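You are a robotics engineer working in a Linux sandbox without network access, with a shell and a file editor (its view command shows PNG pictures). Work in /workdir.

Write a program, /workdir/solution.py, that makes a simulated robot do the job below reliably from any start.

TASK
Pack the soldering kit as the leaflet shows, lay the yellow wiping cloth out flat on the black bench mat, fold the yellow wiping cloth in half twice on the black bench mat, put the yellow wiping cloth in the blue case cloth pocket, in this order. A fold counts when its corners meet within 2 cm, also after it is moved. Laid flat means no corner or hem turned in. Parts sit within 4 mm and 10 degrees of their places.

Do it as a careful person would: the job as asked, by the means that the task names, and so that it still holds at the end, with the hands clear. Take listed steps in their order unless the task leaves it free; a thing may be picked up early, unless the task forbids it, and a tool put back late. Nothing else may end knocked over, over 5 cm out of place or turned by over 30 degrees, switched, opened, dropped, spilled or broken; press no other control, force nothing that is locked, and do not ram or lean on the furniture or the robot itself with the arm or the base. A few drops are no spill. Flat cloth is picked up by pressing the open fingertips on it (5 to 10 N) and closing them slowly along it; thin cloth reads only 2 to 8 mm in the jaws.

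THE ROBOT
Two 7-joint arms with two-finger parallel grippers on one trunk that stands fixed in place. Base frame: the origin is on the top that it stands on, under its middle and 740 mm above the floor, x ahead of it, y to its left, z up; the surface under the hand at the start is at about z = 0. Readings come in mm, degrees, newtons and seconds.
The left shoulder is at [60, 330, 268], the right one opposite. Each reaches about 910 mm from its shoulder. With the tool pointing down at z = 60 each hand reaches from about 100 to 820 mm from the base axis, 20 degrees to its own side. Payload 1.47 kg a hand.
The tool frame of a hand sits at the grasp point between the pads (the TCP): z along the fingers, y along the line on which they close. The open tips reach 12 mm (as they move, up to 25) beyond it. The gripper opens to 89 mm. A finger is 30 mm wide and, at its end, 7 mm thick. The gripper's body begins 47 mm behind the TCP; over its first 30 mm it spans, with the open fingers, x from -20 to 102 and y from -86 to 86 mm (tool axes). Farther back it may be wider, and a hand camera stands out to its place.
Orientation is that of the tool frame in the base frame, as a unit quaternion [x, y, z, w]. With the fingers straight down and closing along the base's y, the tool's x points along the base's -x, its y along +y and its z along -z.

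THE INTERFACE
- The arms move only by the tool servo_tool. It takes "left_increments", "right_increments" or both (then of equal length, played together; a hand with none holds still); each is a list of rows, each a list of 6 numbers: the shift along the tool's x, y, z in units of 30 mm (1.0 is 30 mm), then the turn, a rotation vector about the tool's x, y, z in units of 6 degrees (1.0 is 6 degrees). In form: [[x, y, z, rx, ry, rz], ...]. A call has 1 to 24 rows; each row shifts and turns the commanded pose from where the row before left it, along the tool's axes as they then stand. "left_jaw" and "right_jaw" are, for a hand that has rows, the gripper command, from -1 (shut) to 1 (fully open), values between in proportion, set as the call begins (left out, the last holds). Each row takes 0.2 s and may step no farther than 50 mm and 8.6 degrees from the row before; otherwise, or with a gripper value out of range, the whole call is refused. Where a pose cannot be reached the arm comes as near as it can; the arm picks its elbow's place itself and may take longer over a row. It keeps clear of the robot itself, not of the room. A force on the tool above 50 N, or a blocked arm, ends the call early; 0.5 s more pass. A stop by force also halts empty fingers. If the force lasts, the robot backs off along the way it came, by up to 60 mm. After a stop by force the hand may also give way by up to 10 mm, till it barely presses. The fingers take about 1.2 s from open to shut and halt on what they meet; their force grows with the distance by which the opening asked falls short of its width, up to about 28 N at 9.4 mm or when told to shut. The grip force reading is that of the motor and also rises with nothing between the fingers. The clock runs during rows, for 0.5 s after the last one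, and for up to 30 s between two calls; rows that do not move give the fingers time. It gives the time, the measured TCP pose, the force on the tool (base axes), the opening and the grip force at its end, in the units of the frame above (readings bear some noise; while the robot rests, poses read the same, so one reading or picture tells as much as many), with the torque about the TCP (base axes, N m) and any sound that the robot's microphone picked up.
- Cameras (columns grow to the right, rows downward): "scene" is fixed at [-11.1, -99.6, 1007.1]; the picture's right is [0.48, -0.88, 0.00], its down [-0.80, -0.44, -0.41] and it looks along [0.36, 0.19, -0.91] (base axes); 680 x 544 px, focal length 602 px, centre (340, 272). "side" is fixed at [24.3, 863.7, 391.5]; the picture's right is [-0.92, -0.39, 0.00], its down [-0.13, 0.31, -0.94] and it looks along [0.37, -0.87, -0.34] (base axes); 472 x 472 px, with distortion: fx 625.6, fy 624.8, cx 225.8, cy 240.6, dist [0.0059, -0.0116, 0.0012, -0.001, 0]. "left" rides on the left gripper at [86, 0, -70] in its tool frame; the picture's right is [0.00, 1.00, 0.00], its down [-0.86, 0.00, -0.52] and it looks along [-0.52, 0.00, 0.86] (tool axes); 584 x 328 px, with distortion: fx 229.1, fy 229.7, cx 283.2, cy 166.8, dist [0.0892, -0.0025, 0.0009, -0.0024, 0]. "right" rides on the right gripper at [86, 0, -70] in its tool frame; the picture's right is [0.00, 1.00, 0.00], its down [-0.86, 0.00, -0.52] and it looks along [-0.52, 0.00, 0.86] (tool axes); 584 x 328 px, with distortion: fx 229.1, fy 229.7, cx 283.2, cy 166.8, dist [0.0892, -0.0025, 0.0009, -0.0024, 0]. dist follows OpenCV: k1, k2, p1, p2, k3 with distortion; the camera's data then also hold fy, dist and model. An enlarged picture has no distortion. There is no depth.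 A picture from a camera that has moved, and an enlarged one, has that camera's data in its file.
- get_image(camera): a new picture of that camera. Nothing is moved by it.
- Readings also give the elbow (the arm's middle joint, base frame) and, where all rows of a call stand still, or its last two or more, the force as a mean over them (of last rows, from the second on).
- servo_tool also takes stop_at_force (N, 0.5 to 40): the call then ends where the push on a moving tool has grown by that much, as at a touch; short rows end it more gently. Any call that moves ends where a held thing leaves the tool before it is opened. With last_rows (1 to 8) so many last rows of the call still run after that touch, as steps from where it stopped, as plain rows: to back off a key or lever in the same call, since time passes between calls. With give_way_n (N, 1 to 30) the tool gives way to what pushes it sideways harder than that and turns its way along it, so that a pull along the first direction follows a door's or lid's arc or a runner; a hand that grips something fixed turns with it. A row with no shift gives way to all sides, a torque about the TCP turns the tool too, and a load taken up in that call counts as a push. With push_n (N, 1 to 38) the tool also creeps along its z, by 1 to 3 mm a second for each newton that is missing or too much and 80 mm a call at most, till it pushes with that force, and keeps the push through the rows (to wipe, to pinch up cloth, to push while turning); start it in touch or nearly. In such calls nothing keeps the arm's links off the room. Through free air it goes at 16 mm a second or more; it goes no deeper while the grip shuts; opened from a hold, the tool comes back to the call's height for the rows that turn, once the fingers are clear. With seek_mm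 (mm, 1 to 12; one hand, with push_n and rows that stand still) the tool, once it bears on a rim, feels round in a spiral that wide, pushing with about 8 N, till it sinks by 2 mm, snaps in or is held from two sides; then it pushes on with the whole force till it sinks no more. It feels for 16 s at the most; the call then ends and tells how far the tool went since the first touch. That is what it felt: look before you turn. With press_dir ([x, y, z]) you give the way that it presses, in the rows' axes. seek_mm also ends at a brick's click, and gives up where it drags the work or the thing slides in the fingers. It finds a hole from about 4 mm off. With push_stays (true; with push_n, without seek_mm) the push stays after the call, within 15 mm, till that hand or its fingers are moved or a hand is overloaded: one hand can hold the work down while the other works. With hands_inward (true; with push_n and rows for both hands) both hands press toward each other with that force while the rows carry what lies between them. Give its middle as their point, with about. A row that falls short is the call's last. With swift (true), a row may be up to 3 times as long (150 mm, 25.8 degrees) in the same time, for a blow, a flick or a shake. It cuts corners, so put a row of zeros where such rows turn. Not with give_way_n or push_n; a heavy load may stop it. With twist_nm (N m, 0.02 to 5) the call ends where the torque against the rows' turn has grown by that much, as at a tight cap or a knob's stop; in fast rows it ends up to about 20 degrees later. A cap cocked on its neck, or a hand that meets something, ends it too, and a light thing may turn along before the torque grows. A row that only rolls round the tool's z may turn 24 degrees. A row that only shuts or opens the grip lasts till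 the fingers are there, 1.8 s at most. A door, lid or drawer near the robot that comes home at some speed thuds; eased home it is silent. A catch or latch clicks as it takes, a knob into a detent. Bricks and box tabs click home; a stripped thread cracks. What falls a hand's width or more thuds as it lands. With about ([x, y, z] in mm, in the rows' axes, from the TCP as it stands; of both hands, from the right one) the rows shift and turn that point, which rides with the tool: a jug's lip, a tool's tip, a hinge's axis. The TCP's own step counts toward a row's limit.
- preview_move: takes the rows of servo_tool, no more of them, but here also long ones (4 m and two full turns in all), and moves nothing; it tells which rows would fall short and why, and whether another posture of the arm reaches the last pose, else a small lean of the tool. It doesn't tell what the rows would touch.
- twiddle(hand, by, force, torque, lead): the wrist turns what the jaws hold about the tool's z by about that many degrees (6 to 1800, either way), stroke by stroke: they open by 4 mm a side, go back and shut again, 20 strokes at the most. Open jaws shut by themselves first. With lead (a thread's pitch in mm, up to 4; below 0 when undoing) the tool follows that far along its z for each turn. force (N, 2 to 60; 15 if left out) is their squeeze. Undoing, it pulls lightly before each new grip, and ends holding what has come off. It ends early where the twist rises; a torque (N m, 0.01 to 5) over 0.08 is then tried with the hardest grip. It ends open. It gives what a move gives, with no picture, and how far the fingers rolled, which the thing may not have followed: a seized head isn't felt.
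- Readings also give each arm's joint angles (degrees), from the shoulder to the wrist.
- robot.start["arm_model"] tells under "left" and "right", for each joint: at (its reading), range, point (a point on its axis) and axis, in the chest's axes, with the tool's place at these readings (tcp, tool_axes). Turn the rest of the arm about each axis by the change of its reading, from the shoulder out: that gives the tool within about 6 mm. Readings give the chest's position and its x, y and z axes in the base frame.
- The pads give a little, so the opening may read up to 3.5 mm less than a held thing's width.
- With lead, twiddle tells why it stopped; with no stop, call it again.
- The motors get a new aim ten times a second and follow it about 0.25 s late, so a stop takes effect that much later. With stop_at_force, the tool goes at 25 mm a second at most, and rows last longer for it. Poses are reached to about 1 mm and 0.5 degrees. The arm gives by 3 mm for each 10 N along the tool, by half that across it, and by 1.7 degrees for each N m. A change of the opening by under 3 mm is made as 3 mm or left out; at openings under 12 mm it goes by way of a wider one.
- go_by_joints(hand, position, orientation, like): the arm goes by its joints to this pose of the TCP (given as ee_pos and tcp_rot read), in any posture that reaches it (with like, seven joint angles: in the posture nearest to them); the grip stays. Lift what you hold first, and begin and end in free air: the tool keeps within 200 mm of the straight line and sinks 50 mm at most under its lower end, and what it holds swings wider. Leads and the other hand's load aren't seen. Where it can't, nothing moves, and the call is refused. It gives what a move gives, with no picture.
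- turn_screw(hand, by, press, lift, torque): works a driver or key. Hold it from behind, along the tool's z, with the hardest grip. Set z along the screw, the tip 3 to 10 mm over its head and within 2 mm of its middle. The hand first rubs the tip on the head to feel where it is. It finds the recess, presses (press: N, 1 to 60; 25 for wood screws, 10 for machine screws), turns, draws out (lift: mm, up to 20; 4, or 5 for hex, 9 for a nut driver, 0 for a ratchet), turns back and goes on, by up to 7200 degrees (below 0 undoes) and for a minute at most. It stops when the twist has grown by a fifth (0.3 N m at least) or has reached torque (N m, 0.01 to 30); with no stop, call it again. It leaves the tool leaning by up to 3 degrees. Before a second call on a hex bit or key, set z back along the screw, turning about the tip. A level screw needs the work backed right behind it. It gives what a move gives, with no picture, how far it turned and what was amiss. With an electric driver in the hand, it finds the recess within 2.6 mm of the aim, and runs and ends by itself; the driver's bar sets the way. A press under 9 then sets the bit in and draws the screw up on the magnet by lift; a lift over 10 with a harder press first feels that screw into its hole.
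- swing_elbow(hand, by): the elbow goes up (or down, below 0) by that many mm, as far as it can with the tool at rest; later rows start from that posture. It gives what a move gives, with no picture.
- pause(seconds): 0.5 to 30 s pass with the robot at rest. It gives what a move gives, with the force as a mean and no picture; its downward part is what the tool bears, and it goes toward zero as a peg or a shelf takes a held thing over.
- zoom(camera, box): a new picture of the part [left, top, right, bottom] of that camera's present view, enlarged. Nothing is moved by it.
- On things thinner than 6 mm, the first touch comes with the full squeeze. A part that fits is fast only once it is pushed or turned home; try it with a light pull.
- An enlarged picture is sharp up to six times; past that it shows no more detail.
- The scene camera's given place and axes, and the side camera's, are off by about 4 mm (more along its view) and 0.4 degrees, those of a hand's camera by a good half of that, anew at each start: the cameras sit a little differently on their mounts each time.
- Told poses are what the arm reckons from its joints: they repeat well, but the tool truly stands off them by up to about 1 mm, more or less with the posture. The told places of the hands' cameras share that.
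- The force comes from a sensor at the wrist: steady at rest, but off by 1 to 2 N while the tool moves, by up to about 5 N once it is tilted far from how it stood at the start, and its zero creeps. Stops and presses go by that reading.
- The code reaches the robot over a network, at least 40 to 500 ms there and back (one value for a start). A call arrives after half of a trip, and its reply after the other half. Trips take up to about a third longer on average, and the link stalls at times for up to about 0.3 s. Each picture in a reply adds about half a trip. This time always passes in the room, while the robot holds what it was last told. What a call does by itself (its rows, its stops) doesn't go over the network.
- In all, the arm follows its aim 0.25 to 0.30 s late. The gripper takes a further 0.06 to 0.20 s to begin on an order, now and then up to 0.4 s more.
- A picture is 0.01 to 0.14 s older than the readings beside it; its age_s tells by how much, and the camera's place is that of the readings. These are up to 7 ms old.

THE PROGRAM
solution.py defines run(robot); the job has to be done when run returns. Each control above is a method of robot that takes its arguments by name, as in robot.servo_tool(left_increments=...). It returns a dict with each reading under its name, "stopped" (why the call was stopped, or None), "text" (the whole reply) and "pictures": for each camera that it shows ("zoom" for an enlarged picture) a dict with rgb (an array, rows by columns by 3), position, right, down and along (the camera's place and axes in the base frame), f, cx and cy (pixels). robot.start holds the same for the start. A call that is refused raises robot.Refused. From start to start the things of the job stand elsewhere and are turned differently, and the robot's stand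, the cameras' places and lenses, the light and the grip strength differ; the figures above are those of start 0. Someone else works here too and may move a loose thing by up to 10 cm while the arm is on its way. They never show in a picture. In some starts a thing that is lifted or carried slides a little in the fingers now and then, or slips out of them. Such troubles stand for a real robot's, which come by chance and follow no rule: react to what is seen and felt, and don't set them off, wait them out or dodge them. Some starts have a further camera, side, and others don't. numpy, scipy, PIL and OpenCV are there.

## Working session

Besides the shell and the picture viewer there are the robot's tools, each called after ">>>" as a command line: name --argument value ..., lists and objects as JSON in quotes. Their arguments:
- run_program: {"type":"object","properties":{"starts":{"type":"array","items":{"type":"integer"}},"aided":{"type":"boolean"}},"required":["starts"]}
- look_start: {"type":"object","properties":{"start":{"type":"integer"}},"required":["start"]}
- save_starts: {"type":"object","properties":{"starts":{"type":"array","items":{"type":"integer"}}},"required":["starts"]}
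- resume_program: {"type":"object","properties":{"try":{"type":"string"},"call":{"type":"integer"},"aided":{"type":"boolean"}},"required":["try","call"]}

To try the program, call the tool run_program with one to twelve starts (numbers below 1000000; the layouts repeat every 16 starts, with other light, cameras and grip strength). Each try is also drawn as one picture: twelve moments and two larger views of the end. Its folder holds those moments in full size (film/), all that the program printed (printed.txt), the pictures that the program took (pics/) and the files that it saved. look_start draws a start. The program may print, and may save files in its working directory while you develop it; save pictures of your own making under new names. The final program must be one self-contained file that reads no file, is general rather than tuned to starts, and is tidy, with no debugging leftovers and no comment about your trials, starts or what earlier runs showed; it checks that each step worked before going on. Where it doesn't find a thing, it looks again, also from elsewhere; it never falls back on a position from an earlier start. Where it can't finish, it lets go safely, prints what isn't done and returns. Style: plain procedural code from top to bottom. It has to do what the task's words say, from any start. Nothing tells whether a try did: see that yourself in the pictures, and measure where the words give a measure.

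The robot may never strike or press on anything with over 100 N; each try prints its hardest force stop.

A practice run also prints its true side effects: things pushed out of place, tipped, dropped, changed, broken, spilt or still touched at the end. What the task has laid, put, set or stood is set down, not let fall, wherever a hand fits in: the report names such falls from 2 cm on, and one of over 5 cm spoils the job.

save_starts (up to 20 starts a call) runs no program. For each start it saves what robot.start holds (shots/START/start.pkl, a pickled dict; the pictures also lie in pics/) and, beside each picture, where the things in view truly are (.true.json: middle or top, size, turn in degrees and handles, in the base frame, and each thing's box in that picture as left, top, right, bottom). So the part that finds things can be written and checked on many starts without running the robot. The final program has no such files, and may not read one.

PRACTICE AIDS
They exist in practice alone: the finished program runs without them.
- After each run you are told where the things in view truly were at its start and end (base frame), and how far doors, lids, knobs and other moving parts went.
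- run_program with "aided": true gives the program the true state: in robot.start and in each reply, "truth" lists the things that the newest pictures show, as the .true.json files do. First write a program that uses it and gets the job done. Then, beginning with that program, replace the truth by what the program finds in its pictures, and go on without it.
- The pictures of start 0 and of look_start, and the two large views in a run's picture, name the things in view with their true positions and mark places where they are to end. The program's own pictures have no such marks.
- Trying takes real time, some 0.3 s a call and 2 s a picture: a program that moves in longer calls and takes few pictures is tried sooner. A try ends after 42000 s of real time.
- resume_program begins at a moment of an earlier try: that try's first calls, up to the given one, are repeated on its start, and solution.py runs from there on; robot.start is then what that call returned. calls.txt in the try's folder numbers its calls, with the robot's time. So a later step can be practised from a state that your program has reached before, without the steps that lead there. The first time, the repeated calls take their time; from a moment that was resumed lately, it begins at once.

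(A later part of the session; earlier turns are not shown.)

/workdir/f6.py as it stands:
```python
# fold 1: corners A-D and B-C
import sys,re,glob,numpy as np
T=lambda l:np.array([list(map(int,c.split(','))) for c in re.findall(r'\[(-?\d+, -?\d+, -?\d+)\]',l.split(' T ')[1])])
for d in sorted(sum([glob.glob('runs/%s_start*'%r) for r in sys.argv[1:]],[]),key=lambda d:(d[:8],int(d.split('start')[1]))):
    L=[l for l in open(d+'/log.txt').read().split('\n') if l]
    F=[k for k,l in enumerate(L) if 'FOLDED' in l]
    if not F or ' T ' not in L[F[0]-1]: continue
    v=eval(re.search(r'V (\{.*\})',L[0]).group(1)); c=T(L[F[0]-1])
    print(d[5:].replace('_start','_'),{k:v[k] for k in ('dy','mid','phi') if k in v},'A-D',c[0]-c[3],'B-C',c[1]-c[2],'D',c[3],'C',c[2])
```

View /workdir/v/m.png

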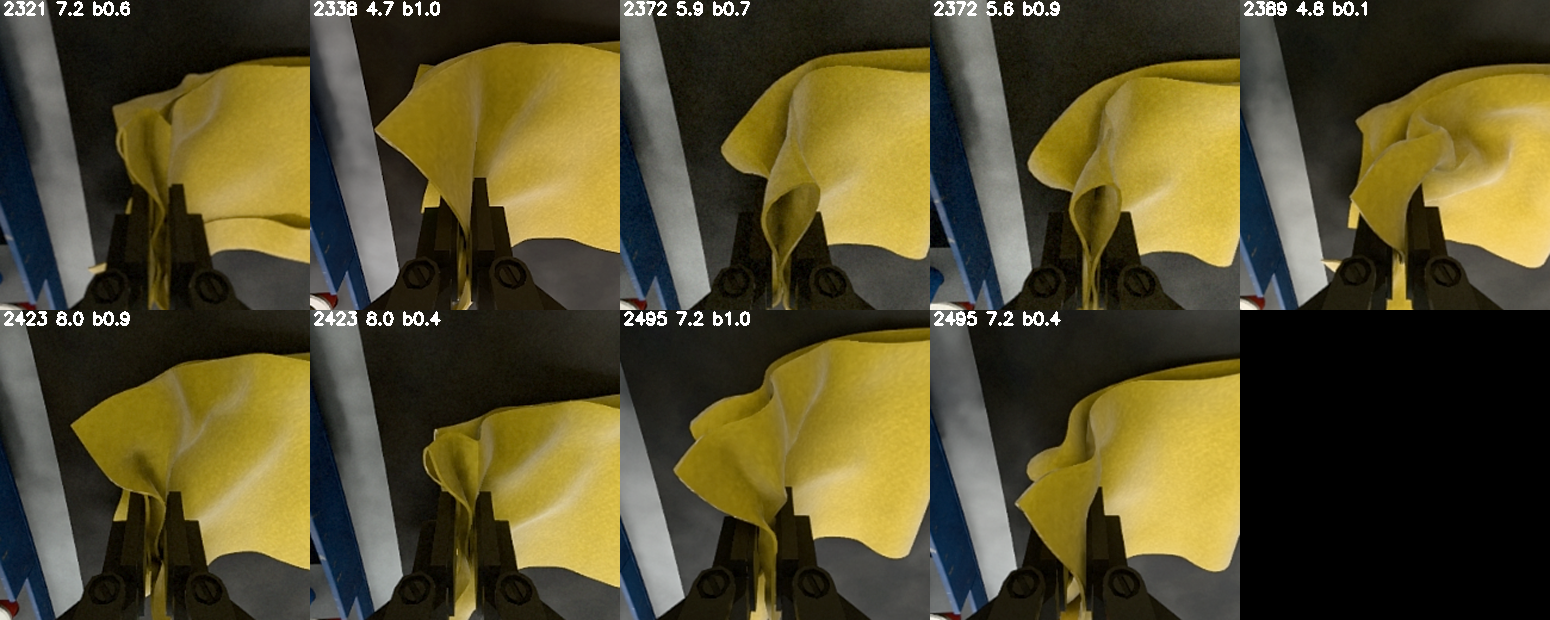

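```bash
cd /workdir; python3 f6.py 040 041 042 | cut -c1-100; sed -n '/^def hang_and_double/,/^def fold(/p' bak/src_042/g_cloth.py; sed -n '/^def draw_into/,/^def stow/p' bak/src_042/g_cloth.py
```

```text
040_8 {} A-D [ 0  9 -2] B-C [-1 11  0] D [102 162   5] C [ 108 -175    3]
040_49 {} A-D [-2 15 -2] B-C [15 15  0] D [105 158   5] C [  94 -179    3]
040_68 {} A-D [ 0  7 -3] B-C [ 0  8 -1] D [101 164   6] C [ 105 -173    4]
040_90 {} A-D [ 3  8 -2] B-C [-1  6 -1] D [100 164   5] C [ 105 -172    4]
040_99 {} A-D [-1 10 -2] B-C [-2 10 -1] D [104 160   5] C [ 106 -177    4]
040_149 {} A-D [-3 -3  0] B-C [-14  -1   0] D [103 163   3] C [ 105 -176    3]
040_175 {} A-D [ 0  5 -2] B-C [ 1  9 -1] D [103 165   5] C [ 105 -173    4]
040_183 {} A-D [-2 17 -2] B-C [14 18  0] D [105 155   5] C [  91 -181    3]
041_1 {} A-D [ 2 -1 -1] B-C [-31   2   0] D [128 170   4] C [ 148 -164    3]
041_22 {} A-D [-1 10 -7] B-C [-1 14  0] D [130 167  10] C [ 134 -170    3]
041_35 {} A-D [ 3  0 -2] B-C [-32   1   0] D [128 169   5] C [ 151 -165    3]
041_52 {} A-D [29 11 -2] B-C [12 13  0] D [105 162   5] C [ 105 -174    3]
041_69 {} A-D [ 3 11 -3] B-C [ 1 13  0] D [129 167   6] C [ 133 -170    3]
041_87 {} A-D [-1  3 -1] B-C [-13   5   0] D [131 167   4] C [ 135 -170    3]
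041_105 {} A-D [ 1 10 -2] B-C [-4 11  0] D [128 169   5] C [ 136 -168    3]
041_122 {} A-D [-2 12 -4] B-C [-2 14  0] D [133 164   7] C [ 134 -172    3]
041_139 {} A-D [ 0 11 -4] B-C [ 0 14  0] D [129 167   7] C [ 134 -170    3]
041_156 {} A-D [-1  9 -3] B-C [-2 12  0] D [132 166   6] C [ 136 -172    3]
041_174 {} A-D [ 1  9 -2] B-C [-3 10  0] D [131 165   5] C [ 135 -171    3]
041_191 {} A-D [-1  9 -5] B-C [-2 10 -1] D [130 169   8] C [ 135 -168    4]
042_19 {} A-D [ 1  9 -7] B-C [-2 11  0] D [129 167  10] C [ 134 -169    3]
042_56 {} A-D [ 2 12 -4] B-C [-1 11  0] D [130 166   8] C [ 133 -172    3]
042_70 {} A-D [-2  7 -4] B-C [-1  8 -1] D [131 166   7] C [ 135 -170    4]
042_91 {} A-D [ 0  7 -3] B-C [-1  8 -1] D [130 169   6] C [ 133 -169    4]
042_103 {} A-D [ 1 10 -5] B-C [-2 10  0] D [127 168   8] C [ 134 -168    3]
042_121 {} A-D [ 0  8 -5] B-C [-1  4 -1] D [131 167   8] C [ 135 -169    4]
042_140 {} A-D [-4 13 -8] B-C [-1 11 -1] D [128 166  11] C [ 133 -169    4]
042_159 {} A-D [ 0  9 -6] B-C [-2  8  0] D [129 166  10] C [ 135 -171    3]
042_173 {} A-D [-1  8  1] B-C [-1  8 -1] D [130 169   9] C [ 135 -168    4]
042_176 {} A-D [-20   1  -6] B-C [-33   2   0] D [126 172  11] C [ 150 -164    3]
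def hang_and_double(job, rim, width):
    """Lifts the cloth by its midline till both halves hang, and lays it down from its hems on."""
    places = {'left': hem_at(rim, FAR_LEFT, NEAR_LEFT, CLOTH_DEPTH / 2 - 1)[0] - (0, V['in1']),
              'right': hem_at(rim, NEAR_RIGHT, FAR_RIGHT, CLOTH_DEPTH / 2 - 1)[0] + (0, V['in1'])}
    across = places['left'] - places['right']
    at = functools.partial(pair_at, job, np.linalg.norm(across) / 2 - 1)
    hang, x, y = (CLOTH_DEPTH - width) / 2, 150, -3
    if (pinch_face(job, places, {hand: yaw_along(across, 0) + INWARD[hand] for hand in HANDS}, width)
            and sweep(job, [(8, at((places['left'][0] + places['right'][0]) / 2, 0, hang + 25)),
                            (6, at(x, y, hang + 25)), (2, at(x, y, hang + 20))])
            and sweep(job, [(2, at(x - 13, y, hang - 3)), (8, at(x - hang + 18, y, 35)), (4, at(x - hang - 22, y, 12))])):
        release(job, at(x - hang - 37, y, 11, width + 3), width + 3)
    else:
        let_cloth_go(job, HANDS)


def ends_of(rim):
    return middle_of(rim, FAR_LEFT, NEAR_LEFT), middle_of(rim, FAR_RIGHT, NEAR_RIGHT)


def turn_over(job, rim, reach, length):
    """Takes the doubled cloth by its left end, carries that in an arc onto the right end and strokes it down.

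    What the cloth lacks of its length lies gathered at that end already.
    """
    (start, inward), (end, back) = ends_of(rim)
    gathered = np.clip(length - np.linalg.norm(end - start), 0, 30)
    reach = max(reach - gathered, 28)
    log('  length', length, gathered, reach)
    end = end + (V['dx'], 0)
    yaws, way = (yaw_along(inward, 0), yaw_along(back, 0)), unit(end - start)

    def at(place, height, opened=0, share=1):
        return {'right': tips_at(job, 'right', place, height, np.interp(share, (0, 1), yaws), opened)}
    first, last = start + (reach - 3) * inward, end + (reach + gathered + V['short']) * back
    arc = [(1, at(first + (1 - math.cos(math.pi * share)) / 2 * (last - first),
                  17 + 90 * abs(math.sin(math.pi * share)) ** 1.3, 0, share)) for share in np.arange(1, 21) / 20]
    if (pinch_hems(job, {'right': (start, inward)}, {'right': 0}, 2, reach) and 2.7 < opening(job, 'right') < 6
            and sweep(job, arc) and not log('  held', last, truth_cloth(job, 'right'))):
        opened = at(last + 28 * way, 14, 60)
        sweep(job, [(3, opened), (1, opened)], **jaws(opened, 60))
        log('  open', truth_cloth(job, 'right'))
        sweep(job, [(6, at(last + (reach + gathered + 6) * way, 16, 60))])
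        lift_off(job, ['right'])
    else:
        let_cloth_go(job, ['right'])


def fold(job, rim, act, widths, size):
def draw_into_pocket(job, rim, reach):
    """Takes the folded cloth by its last fold and draws it over the case's wall into the pocket."""
    place, inward = middle_of(rim, FAR_LEFT, NEAR_LEFT)
    pocket = pocket_frame(job)

    def at(x, y, height, opened=0):
        return {'left': tips_at(job, 'left', apply(pocket, (x, y, 0))[:2], height, 180 + heading(pocket), opened)}
    x, y, _ = apply(np.linalg.inv(pocket), np.r_[place, 0])
    if (pinch_hems(job, {'left': (place, inward)}, {'left': 180}, 4, reach)
            and not log('  lifted', truth_cloth(job, 'left'))
            and sweep(job, [(4, at(x + 4, y + 5, 45)), (6, at(-10, -200, 60)), (3, at(-10, -150, 68)), (6, at(-9, -70, 70)),
                            (7, at(-6, 20, 60)), (5, at(-6, 62, 24))])
            and not log('  in', truth_cloth(job, 'left'))):
        release(job, at(-6, 66, 24, 40), 40)
    else:
        let_cloth_go(job, ['left'])


def stow(job, rim):
```

```bash
cd /workdir; ls; ls src bak; cat src/g_cloth.py
```

```text
bak
build.sh
cl.sh
cl2.sh
cl3.sh
cl4.sh
cl5.sh
col.py
dev.py
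dry.py
e0.py
e1.py
e10.py
e11.py
e12.py
e13.py
e14.py
e1c.py
e2.py
e3.py
e4.py
e5.py
e6.py
e7.py
e8.py
e9z.py
ed.py
ex.sh
exp.py
f1.py
f3.py
f4.py
f5.py
f6.py
f7.py
fitcase.py
go.sh
h14.py
lib0.py
mock.py
mont.py
p1.py
p2.py
pics
plan.py
qc.py
res.sh
rr.py
runs
shots
show.sh
solution.py
sp.py
spc.sh
src
st.sh
start0
t1.py
t10.py
t11.py
t2.py
t20.py
t21.py
t22.py
t23.py
t24.py
t25.py
t26.py
t27.py
t28.py
t3.py
t30.py
t31.py
t32.py
t33.py
t34.py
t35.py
t36.py
t4.py
t40.py
t41.py
t42.py
t43.py
t44.py
t45.py
t5.py
t50.py
t51.py
t52.py
t53.py
t54.py
t6.py
t60.py
t61.py
t62.py
t7.py
t8.py
t9.py
truth.py
v
vis0.py
bak:
src_034
src_035
src_035pre
src_037
src_038
src_040
src_041
src_042
src_048
src_049

src:
a_head.py
b_vision.py
c_find.py
d_motion.py
e_look.py
f_pack.py
g_cloth.py
y_run.py
z_dev.py


# ---------------------------------------------------------------- seeing the cloth

# Places on the cloth are (x, y) in the mat's frame.
CLOTH_DEPTH, CLOTH_WIDTH = 275, 335
LAYER = 1.1
NEAR_LEFT, NEAR_RIGHT, FAR_RIGHT, FAR_LEFT = range(4)
CORNER_SIGNS = np.array([[-1, 1], [-1, -1], [1, -1], [1, 1]])
POCKET_X = (HIGH_FOAM_X[1], CASE_HALF[0] - CASE_WALL)


def off_mat(job, places, height):
    """Places in the mat's frame, as points of the base frame."""
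    places = np.asarray(places, float)
    return apply(job['mat'], np.concatenate([places, np.full(places.shape[:-1] + (1,), height)], -1))


def cloth_rim(job, view):
    """The rim of the largest patch that has the hue of the yellow on the mat and in the case, or None."""
    near, right = -MAT_HALF[0] - 60, -2 * MAT_HALF[1]
    x, y = np.mgrid[near:-near, right:MAT_HALF[1] + 2 * CASE_HALF[1] + 60]
    pixels = project(view, off_mat(job, np.dstack([x, y]), 4))
    yellow = (sample(mask(view, 'yellow'), pixels) > .5) & in_view(view, pixels)
    hue, likely = sample(cv2.cvtColor(view['rgb'], cv2.COLOR_RGB2HSV)[..., 0], pixels), yellow & (y > -MAT_HALF[1])
    if likely.sum() < 3000:
        return None
    plan = (yellow & (np.abs(hue - np.median(hue[likely])) < 5.5)).astype(np.uint8)
    for operation in (cv2.MORPH_CLOSE, cv2.MORPH_OPEN):
        plan = cv2.morphologyEx(plan, operation, np.ones((5, 5)))
    rim = max(cv2.findContours(plan, cv2.RETR_EXTERNAL, cv2.CHAIN_APPROX_NONE)[0], key=cv2.contourArea, default=None)
    return None if rim is None or cv2.contourArea(rim) < 10000 else rim[:, 0, ::-1] + [near, right * 1.0]


def look_at_cloth(job):
    """The cloth's rim as seen from above, with the hands out of the way."""
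    park(job)
    rim = cloth_rim(job, take(job, 'scene'))
    if rim is not None:
        rim = cloth_rim(job, take(job, 'scene', off_mat(job, np.r_[rim - 25, rim + 25], 5)))
    for view in lookouts(job) if rim is None else ():
        rim = cloth_rim(job, view)
        if rim is not None:
            break
    if rim is None:
        raise Unfinished('the cloth was not found')
    log('cloth', corners_of(rim).astype(int).tolist(), '%.3f' % share_of(rim), truth_cloth(job))
    return rim


def corners_of(rim):
    return rim[(rim @ CORNER_SIGNS.T).argmax(0)]


def side_length(rim, first, second):
    corners = corners_of(rim)
    return np.linalg.norm(corners[first] - corners[second])


def share_of(rim):
    """The area within the rim, as a share of the whole cloth's."""
    return cv2.contourArea(rim.astype(np.float32)) / (CLOTH_DEPTH * CLOTH_WIDTH)


def hem_at(rim, first, second, inset):
    """The place on the side between two corners that lies inset from the first, and the way into the cloth there."""
    start, end = (rim @ CORNER_SIGNS.T).argmax(0)[[first, second]]
    ring, end = np.roll(rim, -start, 0), (end - start) % len(rim)
    side = ring[:end + 1] if end < len(rim) / 2 else np.r_[ring[:1], ring[:end - 1:-1]]
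    near = side[np.argsort(np.abs(np.linalg.norm(side - side[0], axis=1) - inset))[:28]]
    place = near.mean(0)
    inward = np.linalg.svd(near - place)[2][1]
    return place, inward * np.sign(inward @ (rim.mean(0) - place))


def middle_of(rim, first, second, along):
    """The place along a folded side that begins at the first corner, and the way into the cloth square to that side."""
    corners = corners_of(rim)
    place = hem_at(rim, first, second, along)[0]
    inward = unit(corners[second] - corners[first]) @ [[0, 1], [-1, 0]]
    return place, inward * np.sign(inward @ (rim.mean(0) - place))


def are_corners_out(rim):
    """Whether the rim has four square corners; one that is turned in shows as blunt."""
    tips = (rim @ CORNER_SIGNS.T).argmax(0)
    before, after = (unit(rim[(tips + steps) % len(rim)] - rim[tips]) for steps in (-25, 25))
    log('  corners', np.degrees(np.arccos((before * after).sum(1))))
    return ((before * after).sum(1) > math.cos(math.radians(118))).all()


def is_on_mat(rim):
    return (np.abs(rim) < np.add(MAT_HALF, 3)).all()


# ---------------------------------------------------------------- handling the cloth

INWARD = {'left': 90, 'right': -90}


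def tips_at(job, hand, place, height, yaw, width=0, slant=(0, 0)):
    """The stance with the fingertips' middle over a place and their lowest point at a height.

    The wrist leans by the slant along x and y, and also away from its own shoulder if it is close to that.
    """
    place = off_mat(job, place, height)
    x, y = stretch(hand, place)
    ahead = math.degrees(math.asin(np.clip((math.sqrt(max(0, 245 ** 2 - y * y)) - x) / WRIST, 0, .7)))
    lean = Rotation.from_rotvec([-slant[1], slant[0] + ahead, 0], degrees=True).as_matrix()
    rotation = job['mat'][:3, :3] @ lean @ turn('z', yaw) @ DOWN
    place[2] += FINGER_HALF * abs(rotation[2, 0]) + (width / 2 + 7) * abs(rotation[2, 1])
    return stance_of(frame(place - rotation[:, 2] * tip_reach(width), rotation), hand)


def yaw_along(way, near):
    """The yaw, near a given one, at which the fingers close along a way."""
    return (math.degrees(math.atan2(-way[0], way[1])) - near + 90) % 180 - 90 + near


def sweep(job, legs, **options):
    """Takes the hands through legs, each a number of rows and their stances. Returns whether they got through."""
    paths = {hand: [stance(job, hand)] for hand in legs[0][1]}
    for rows, goals in legs:
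        spans = [np.abs(goals[hand] - path[-1]) for hand, path in paths.items()]
        rows = max(rows, *(math.ceil(max(np.linalg.norm(span[:3]) / 45, span[3:].sum() / 7.5)) for span in spans))
        for hand, path in paths.items():
            path += list(np.linspace(path[-1], goals[hand], rows + 1)[1:])
    through = not follow(job, {hand: path[1:] for hand, path in paths.items()}, **options) and arrived(job, legs[-1][1])
    if not through:
        log('  OFF', job['reading']['stopped'], {hand: stance(job, hand) - goal for hand, goal in legs[-1][1].items()})
    return through


def is_clear_of_case(job, goal, width):
    return gap(pose_of(goal), hand_boxes(width), apply(job['case'], case_surface())) > 6.5


def come_over(job, goals, width):
    """Brings the hands from above to these stances. Returns whether they got there."""
    if not all(is_clear_of_case(job, goal + 8 * UP, width) for goal in goals.values()):
        log('  TOO NEAR the case')
        return False
    set_jaws(job, goals, width)
    for lift, speed in ((150, 220), (25, 220), (0, 100)):
        lifted = {hand: goal + lift * UP for hand, goal in goals.items()}
        if move(job, lifted, speed) or not arrived(job, lifted):
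            log('  OFF', lift, job['reading']['stopped'], {hand: stance(job, hand) - goal for hand, goal in lifted.items()})
            return False
    return True


def release(job, goals, width):
    """Opens the fingers on the way to these stances and lifts them off the cloth."""
    sweep(job, [(3, goals), (1, goals)], **jaws(goals, width))
    lift_off(job, goals)


def lay_hem(job, hand, place, way, yaw, floor, width, stroke=30):
    """Lowers a pinched hem at a place, opens with the rear finger staying there and strokes the hem out along a way."""
    def at(ahead, height, opened=width):
        return {hand: tips_at(job, hand, place + ahead * way, floor + height, yaw, opened)}
    ahead = width / 2 - 2
    stroke = next((each for each in range(stroke, 0, -2) if is_clear_of_case(job, at(ahead + each, 14)[hand], width)), 0)
    log('  stroke', stroke)
    sweep(job, [(3, at(0, 15 + V['high'] * (floor > 3), 0))])
    sweep(job, [(3, at(ahead, 12 + V['high'] * (floor > 3))), (1, at(ahead, 12 + V['high'] * (floor > 3)))], **jaws([hand], width))
    sweep(job, [(6, at(ahead + stroke, 14 + V['high'] * (floor > 3) / 2))])
    lift_off(job, [hand])


def let_cloth_go(job, hands):
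    """Breaks off a step: lowers what the hands still hold onto the mat and opens them."""
    if any(1.2 < opening(job, hand) < 15 and stance(job, hand)[2] > 70 for hand in hands):
        move(job, {hand: stance(job, hand) + (60 - stance(job, hand)[2]) * UP for hand in hands}, stop_at_force=6)
    set_jaws(job, hands, 55)
    lift_off(job, hands)


def better_hand(job, place):
    return min(HANDS, key=lambda hand: abs(np.linalg.norm(stretch(hand, off_mat(job, place, 0))) - 450))


def drag(job, place, way, height=8):
    """Presses on the cloth with the shut fingers of the better placed hand and draws it along."""
    hand = better_hand(job, place)
    yaw = 0 if place[0] > 0 else 180 * SIDE[hand]
    if come_over(job, {hand: tips_at(job, hand, place, height, yaw)}, 0):
        hold_still(job, [hand], 4, push_n=5)
        step = np.r_[job['mat'][:3, :2] @ way, 0, 0, 0] / 10
        stopped = follow(job, {hand: stance(job, hand) + np.outer(range(1, 11), step)}, push_n=5)
        log('  drag', hand, way, stopped)
    lift_off(job, [hand])


def empty_hands(job, hands):
    """Tightens slack pinches. Returns the hands that hold no cloth."""
    slack = [hand for hand in hands if job['reading'][hand + '_grasp_force'] < 12]
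    if slack:
        set_jaws(job, slack, max(opening(job, hand) for hand in slack) + 4)
        set_jaws(job, slack, 0)
    log('  shut', len(slack), [(opening(job, hand), job['reading'][hand + '_grasp_force']) for hand in hands])
    return [hand for hand in hands if opening(job, hand) < 1.2]


def lift_pinch(job, hands):
    """Lifts the pinches a little. Returns whether each hand holds cloth."""
    move(job, {hand: stance(job, hand) + 14 * UP for hand in hands}, 60)
    log('  pinched', 0, [(opening(job, hand), job['reading'][hand + '_grasp_force']) for hand in hands])
    return all(opening(job, hand) > 1.2 for hand in hands)


def pinch_hems(job, hems, yaws, layers, reach):
    """With one finger on the cloth, a reach from its hem, each hand gathers that hem. Returns whether all hold it.

    The hand moves so that this finger stays in place, and leans so that the other one bears on the mat.
    On more than one layer that takes a growing lean, and so the fingers close in steps.
    """
    def stances(width, span):
        goals = {}
        for hand, (place, inward) in hems.items():
            on_mat = (np.abs(place + (reach - width - 5) * inward) < MAT_HALF).all()
            slant = math.degrees(math.atan(LAYER * layers / (span + 7))) * on_mat
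            goals[hand] = tips_at(job, hand, place + (reach - max(width, 6) / 2) * inward, 5 + layers,
                                  yaw_along(inward, yaws[hand]), width, -slant * inward)
        return goals
    width = reach + 5 + .5 * layers
    if not come_over(job, stances(width, width), width):
        return False
    hold_still(job, hems, 2 + layers, push_n=8)
    steps = [(each, each - 4, 1) for each in np.linspace(width, 12, 6)[1:]] + [(0, 8, 2)] if layers > 1 else [(0, width, 3)]
    for width, span, rows in steps:
        paths = {hand: np.linspace(stance(job, hand), goal + (stance(job, hand) - goal) * UP, rows + 1)[1:]
                 for hand, goal in stances(width, span).items()}
        stopped = follow(job, paths, push_n=8, **jaws(hems, width))
        if stopped:
            log('  STOP in pinch', width, {hand: opening(job, hand) for hand in hems}, stopped[:70])
        if stopped and 'left the tool' not in stopped:
            return False
    return not empty_hands(job, hems) and lift_pinch(job, hems)


def is_left_behind(job, hand, place, inward):
    """Whether the hand's camera shows cloth that still lies where the hem was before the hand lifted it."""
    view = take(job, hand)
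    spots = place + lattice(range(4, 17, 2), range(-12, 13, 3)) @ [inward, inward[::-1] * [1, -1]]
    shares = sample(mask(view, 'yellow'), project(view, off_mat(job, spots, 4))).reshape(7, -1).mean(1)
    log('  behind', shares, truth_cloth(job))
    return shares.mean() > .5


def pinch_face(job, places, yaws, width):
    """With both fingers on the cloth, each hand gathers a crease. Returns whether all hold it."""
    hands = list(places)
    for push in (7, 10, 12):
        if not come_over(job, {hand: tips_at(job, hand, places[hand], 7, yaws[hand], width) for hand in hands}, width):
            return False
        hold_still(job, hands, 3, push_n=push)
        hold_still(job, hands, 3, push_n=push, **jaws(hands, 0))
        hands = empty_hands(job, hands)
        if not hands:
            return lift_pinch(job, places)
        move(job, {hand: stance(job, hand) + 30 * UP for hand in hands}, 100)
    return False


def pair_at(job, half, x, y, height, width=0):
    """Both hands' stances, half a span to either side of a place."""
    return {hand: tips_at(job, hand, (x, y + SIDE[hand] * half), height, INWARD[hand], width) for hand in HANDS}


# ---------------------------------------------------------------- laying out, folding and stowing the cloth

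def spread_far_hem(job, rim):
    """Draws the far left corner out till the far hem has its whole length."""
    for along, inset in ((21, 4), (18, 0), (21, -3), (30, 1), (16, 9)):
        lack = CLOTH_WIDTH - side_length(rim, FAR_LEFT, FAR_RIGHT)
        if lack < 12:
            break
        place, inward = hem_at(rim, FAR_LEFT, NEAR_LEFT, along)
        drag(job, place + inset * inward, (-8, min(lack, 130) + 15))
        rim = look_at_cloth(job)
    if side_length(rim, FAR_LEFT, FAR_RIGHT) < 290:
        raise Unfinished('the cloth could not be spread')
    return rim


def hang_and_lay(job, rim, reach):
    """Lifts the cloth by its far hem till it hangs, and lays it down from its near hem on."""
    spare = np.clip((side_length(rim, FAR_LEFT, FAR_RIGHT) - 286) / 42, 0, 1)
    insets = [18 + spare * (inset - 18) for inset in V['insets']]
    hems = {'left': hem_at(rim, FAR_LEFT, FAR_RIGHT, insets[0]), 'right': hem_at(rim, FAR_RIGHT, FAR_LEFT, insets[1])}
    left, right = (hems[hand][0] for hand in HANDS)
    at = functools.partial(pair_at, job, np.linalg.norm(left - right) / 2 - 1)
    start, y, hang = (left[1] + right[1]) / 2, (insets[1] - insets[0]) / 2 - 3, CLOTH_DEPTH - 27
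    if (pinch_hems(job, hems, INWARD, 1, reach)
            and sweep(job, [(4, at(68, start, 110)), (7, at(-12, start, hang + 35)), (6, at(-42, y, hang + 35)),
                            (5, at(-144, y, hang + 25)), (2, at(-144, y, hang + 20))])
            and sweep(job, [(2, at(-134, y, hang - 3)), (12, at(60, y, 50)), (5, at(115, y, 20))])):
        release(job, at(123, y, 20, 56), 56)
    else:
        let_cloth_go(job, HANDS)


def smooth_out(job, rim):
    """Draws corners outward till no side of the cloth falls short. Returns the new rim."""
    sides = ((NEAR_RIGHT, NEAR_LEFT, CLOTH_WIDTH - 6), (FAR_LEFT, FAR_RIGHT, CLOTH_WIDTH - 6),
             (NEAR_LEFT, FAR_LEFT, CLOTH_DEPTH - 9), (NEAR_RIGHT, FAR_RIGHT, CLOTH_DEPTH - 9))
    for inset in (10, 6, 2, 8):
        lack, corner, opposite = max((full - side_length(rim, *ends), *ends) for *ends, full in sides)
        if not 6 < lack < 70:
            break
        corners = corners_of(rim)
        way = unit(corners[corner] - corners[opposite])
        inside = -CORNER_SIGNS[corner] * (np.array([22, inset]) if abs(way[1]) > .7 else [inset + 8, 12])
        drag(job, corners[corner] + inside, (lack + 16) * way)
        rim = look_at_cloth(job)
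    return rim


def is_flat(rim):
    sides = np.array([side_length(rim, corner, (corner + 1) % 4) for corner in range(4)])
    whole = share_of(rim) > .95 and (sides > np.tile([CLOTH_WIDTH - 18, CLOTH_DEPTH - 18], 2)).all()
    return are_corners_out(rim) and whole and is_on_mat(rim)


def lay_flat(job):
    """Returns the rim of the cloth that lies flat on the mat."""
    rim = look_at_cloth(job)
    for reach in (V['reach1'], 33, 37, 31):
        hang_and_lay(job, spread_far_hem(job, rim), reach)
        rim = look_at_cloth(job)
        if share_of(rim) > .85:
            rim = smooth_out(job, rim)
        if is_flat(rim):
            return rim
    raise Unfinished('the cloth does not lie flat')


def hang_and_double(job, rim, width):
    """Lifts the cloth by its midline till both halves hang, and lays it down from its hems on."""
    places = {'left': hem_at(rim, NEAR_LEFT, FAR_LEFT, CLOTH_DEPTH / 2 - V['mid'])[0] - (0, 21),
              'right': hem_at(rim, NEAR_RIGHT, FAR_RIGHT, CLOTH_DEPTH / 2 - V['mid'])[0] + (0, 25)}
    across = places['left'] - places['right']
    at = functools.partial(pair_at, job, np.linalg.norm(across) / 2 - 1)
    hang, x, y, end = (CLOTH_DEPTH - width) / 2, -32, -2, -2 + V['dy']
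    if (pinch_face(job, places, {hand: yaw_along(across, 0) + INWARD[hand] for hand in HANDS}, width)
            and sweep(job, [(8, at((places['left'][0] + places['right'][0]) / 2, 0, hang + 25)),
                            (4, at(x, y, hang + 25)), (2, at(x, y, hang + 20))])
            and sweep(job, [(2, at(x + 13, y, hang - 3)), (8, at(x + hang - 18, end, 35)), (4, at(x + hang + 22, end, 12))])):
        release(job, at(x + hang + 37, end, 11, width + 3), width + 3)
    else:
        let_cloth_go(job, HANDS)


def length_of(rim, along):
    """How long the doubled cloth is, at some distance from its near side."""
    return np.linalg.norm(hem_at(rim, NEAR_RIGHT, FAR_RIGHT, along)[0] - hem_at(rim, NEAR_LEFT, FAR_LEFT, along)[0])


def turn_over(job, rim, grip, first_rim):
    """Takes the doubled cloth by its right end, carries that in an arc onto the left end and strokes it down.

    What the cloth has lost in length since it was first seen lies gathered at that end already.
    """
    along, reach = grip
    start, inward = middle_of(rim, NEAR_RIGHT, FAR_RIGHT, along)
    gathered = np.clip(length_of(first_rim, along) - length_of(rim, along), 0, 30)
    reach = max(reach - gathered, 28)
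    log('  length', gathered, reach)
    corners = corners_of(rim)
    way = unit(corners[FAR_LEFT] - corners[FAR_RIGHT])
    first = start + (reach - 3) * inward
    last = corners[NEAR_LEFT] + (along + V['dx']) * way[::-1] * [1, -1] - (reach + gathered + V['short']) * way
    yaws = yaw_along(inward, 0), yaw_along(way, 0)

    def at(share):
        place = first + (1 - math.cos(math.pi * share)) / 2 * (last - first)
        height = 17 + 90 * abs(math.sin(math.pi * share)) ** 1.3
        return {'right': tips_at(job, 'right', place, height, np.interp(share, (0, 1), yaws))}
    arc = [(1, at(step / 20)) for step in range(1, 21)]
    if not pinch_hems(job, {'right': (start, inward)}, {'right': 0}, 2, reach):
        let_cloth_go(job, ['right'])
    elif (not log('  up', truth_cloth(job, 'right')) and 2.7 < opening(job, 'right') < V['jam']
          and sweep(job, arc[:4]) and not is_left_behind(job, 'right', start, inward)):
        if sweep(job, arc[4:]) and not log('  held', last, truth_cloth(job, 'right')):
            lay_hem(job, 'right', last, way, yaws[1], MAT_TOP, V['W4'])
        else:
            let_cloth_go(job, ['right'])
    else:
        lay_hem(job, 'right', first - 4 * inward, -inward, yaws[0], MAT_TOP, reach + 6, 0)


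def fold(job, rim, act, grips):
    """Has the cloth folded in half, with one of these grips. Returns its new rim."""
    before = share_of(rim)
    for grip in grips:
        act(job, rim, grip)
        rim = look_at_cloth(job)
        if share_of(rim) < .8 * before:
            break
    sides = [side_length(rim, corner, (corner + 1) % 4) for corner in range(4)]
    log('FOLDED', np.array(sides))
    if share_of(rim) > .65 * before:
        raise Unfinished('the cloth is not folded')
    return rim


def pocket_frame(job):
    """The middle of the case's pocket, in the mat's frame."""
    return np.linalg.inv(job['mat']) @ job['case'] @ frame((np.mean(POCKET_X), 0, 0))


def draw_into_pocket(job, rim, grip):
    """Takes the folded cloth by its four hems and draws it over the case's wall into the pocket."""
    along, reach = grip
    place, inward = middle_of(rim, NEAR_LEFT, FAR_LEFT, along)
    first, pocket = place + (reach - 3) * inward, pocket_frame(job)

    def at(x, y, height):
        return {'left': tips_at(job, 'left', apply(pocket, (x, y, 0))[:2], height, 180 + heading(pocket))}
    x, y, _ = apply(np.linalg.inv(pocket), np.r_[first, 0])
    lane, end, aside, high = along - 70, 70 - reach, 68 - along, V['H']
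    if not pinch_hems(job, {'left': (place, inward)}, {'left': 180}, 4, reach):
        let_cloth_go(job, ['left'])
    elif (not log('  lifted', truth_cloth(job, 'left')) and 4.2 < opening(job, 'left') < 9.6
          and sweep(job, [(3, at(x, y, 55))]) and not is_left_behind(job, 'left', place, inward)):
        if sweep(job, [(7, at(lane + 6 + aside, -160, high)), (4, at(lane + 6 + 1.5 * aside, -100, high)),
                       (7, at(lane + .3 * aside, end - 32, high)), (6, at(lane, end, 26))]) and not log('  in', truth_cloth(job, 'left')):
            lay_hem(job, 'left', apply(pocket, (lane, end, 0))[:2], pocket[:2, 1], 180 + heading(pocket), CASE_FLOOR, V['W4'])
        else:
            let_cloth_go(job, ['left'])
    else:
        lay_hem(job, 'left', first - 4 * inward, -inward, yaw_along(inward, 180), MAT_TOP, 36, 20)


def stow(job, rim):
    for grip in ((V['along4'], V['reach4']), (84, 40), (56, 46), (70, 36)):
        draw_into_pocket(job, rim, grip)
        rim = look_at_cloth(job)
        local = apply(np.linalg.inv(pocket_frame(job)), np.c_[rim, np.zeros(len(rim))])
        if (np.abs(local[:, :2]) < [np.ptp(POCKET_X) / 2 + 8, CASE_HALF[1] + 12]).all():
            log('STOWED')
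            return
        if not is_on_mat(rim):
            break
    raise Unfinished('the cloth is not in the pocket')


def fold_and_stow(job):
    survey_mat(job)
    rim = fold(job, lay_flat(job), hang_and_double, (41, 45, 38))
    grips = (66, V['reach2']), (48, 36), (84, 40), (60, 44), (72, 32)
    stow(job, fold(job, rim, functools.partial(turn_over, first_rim=rim), grips))
```

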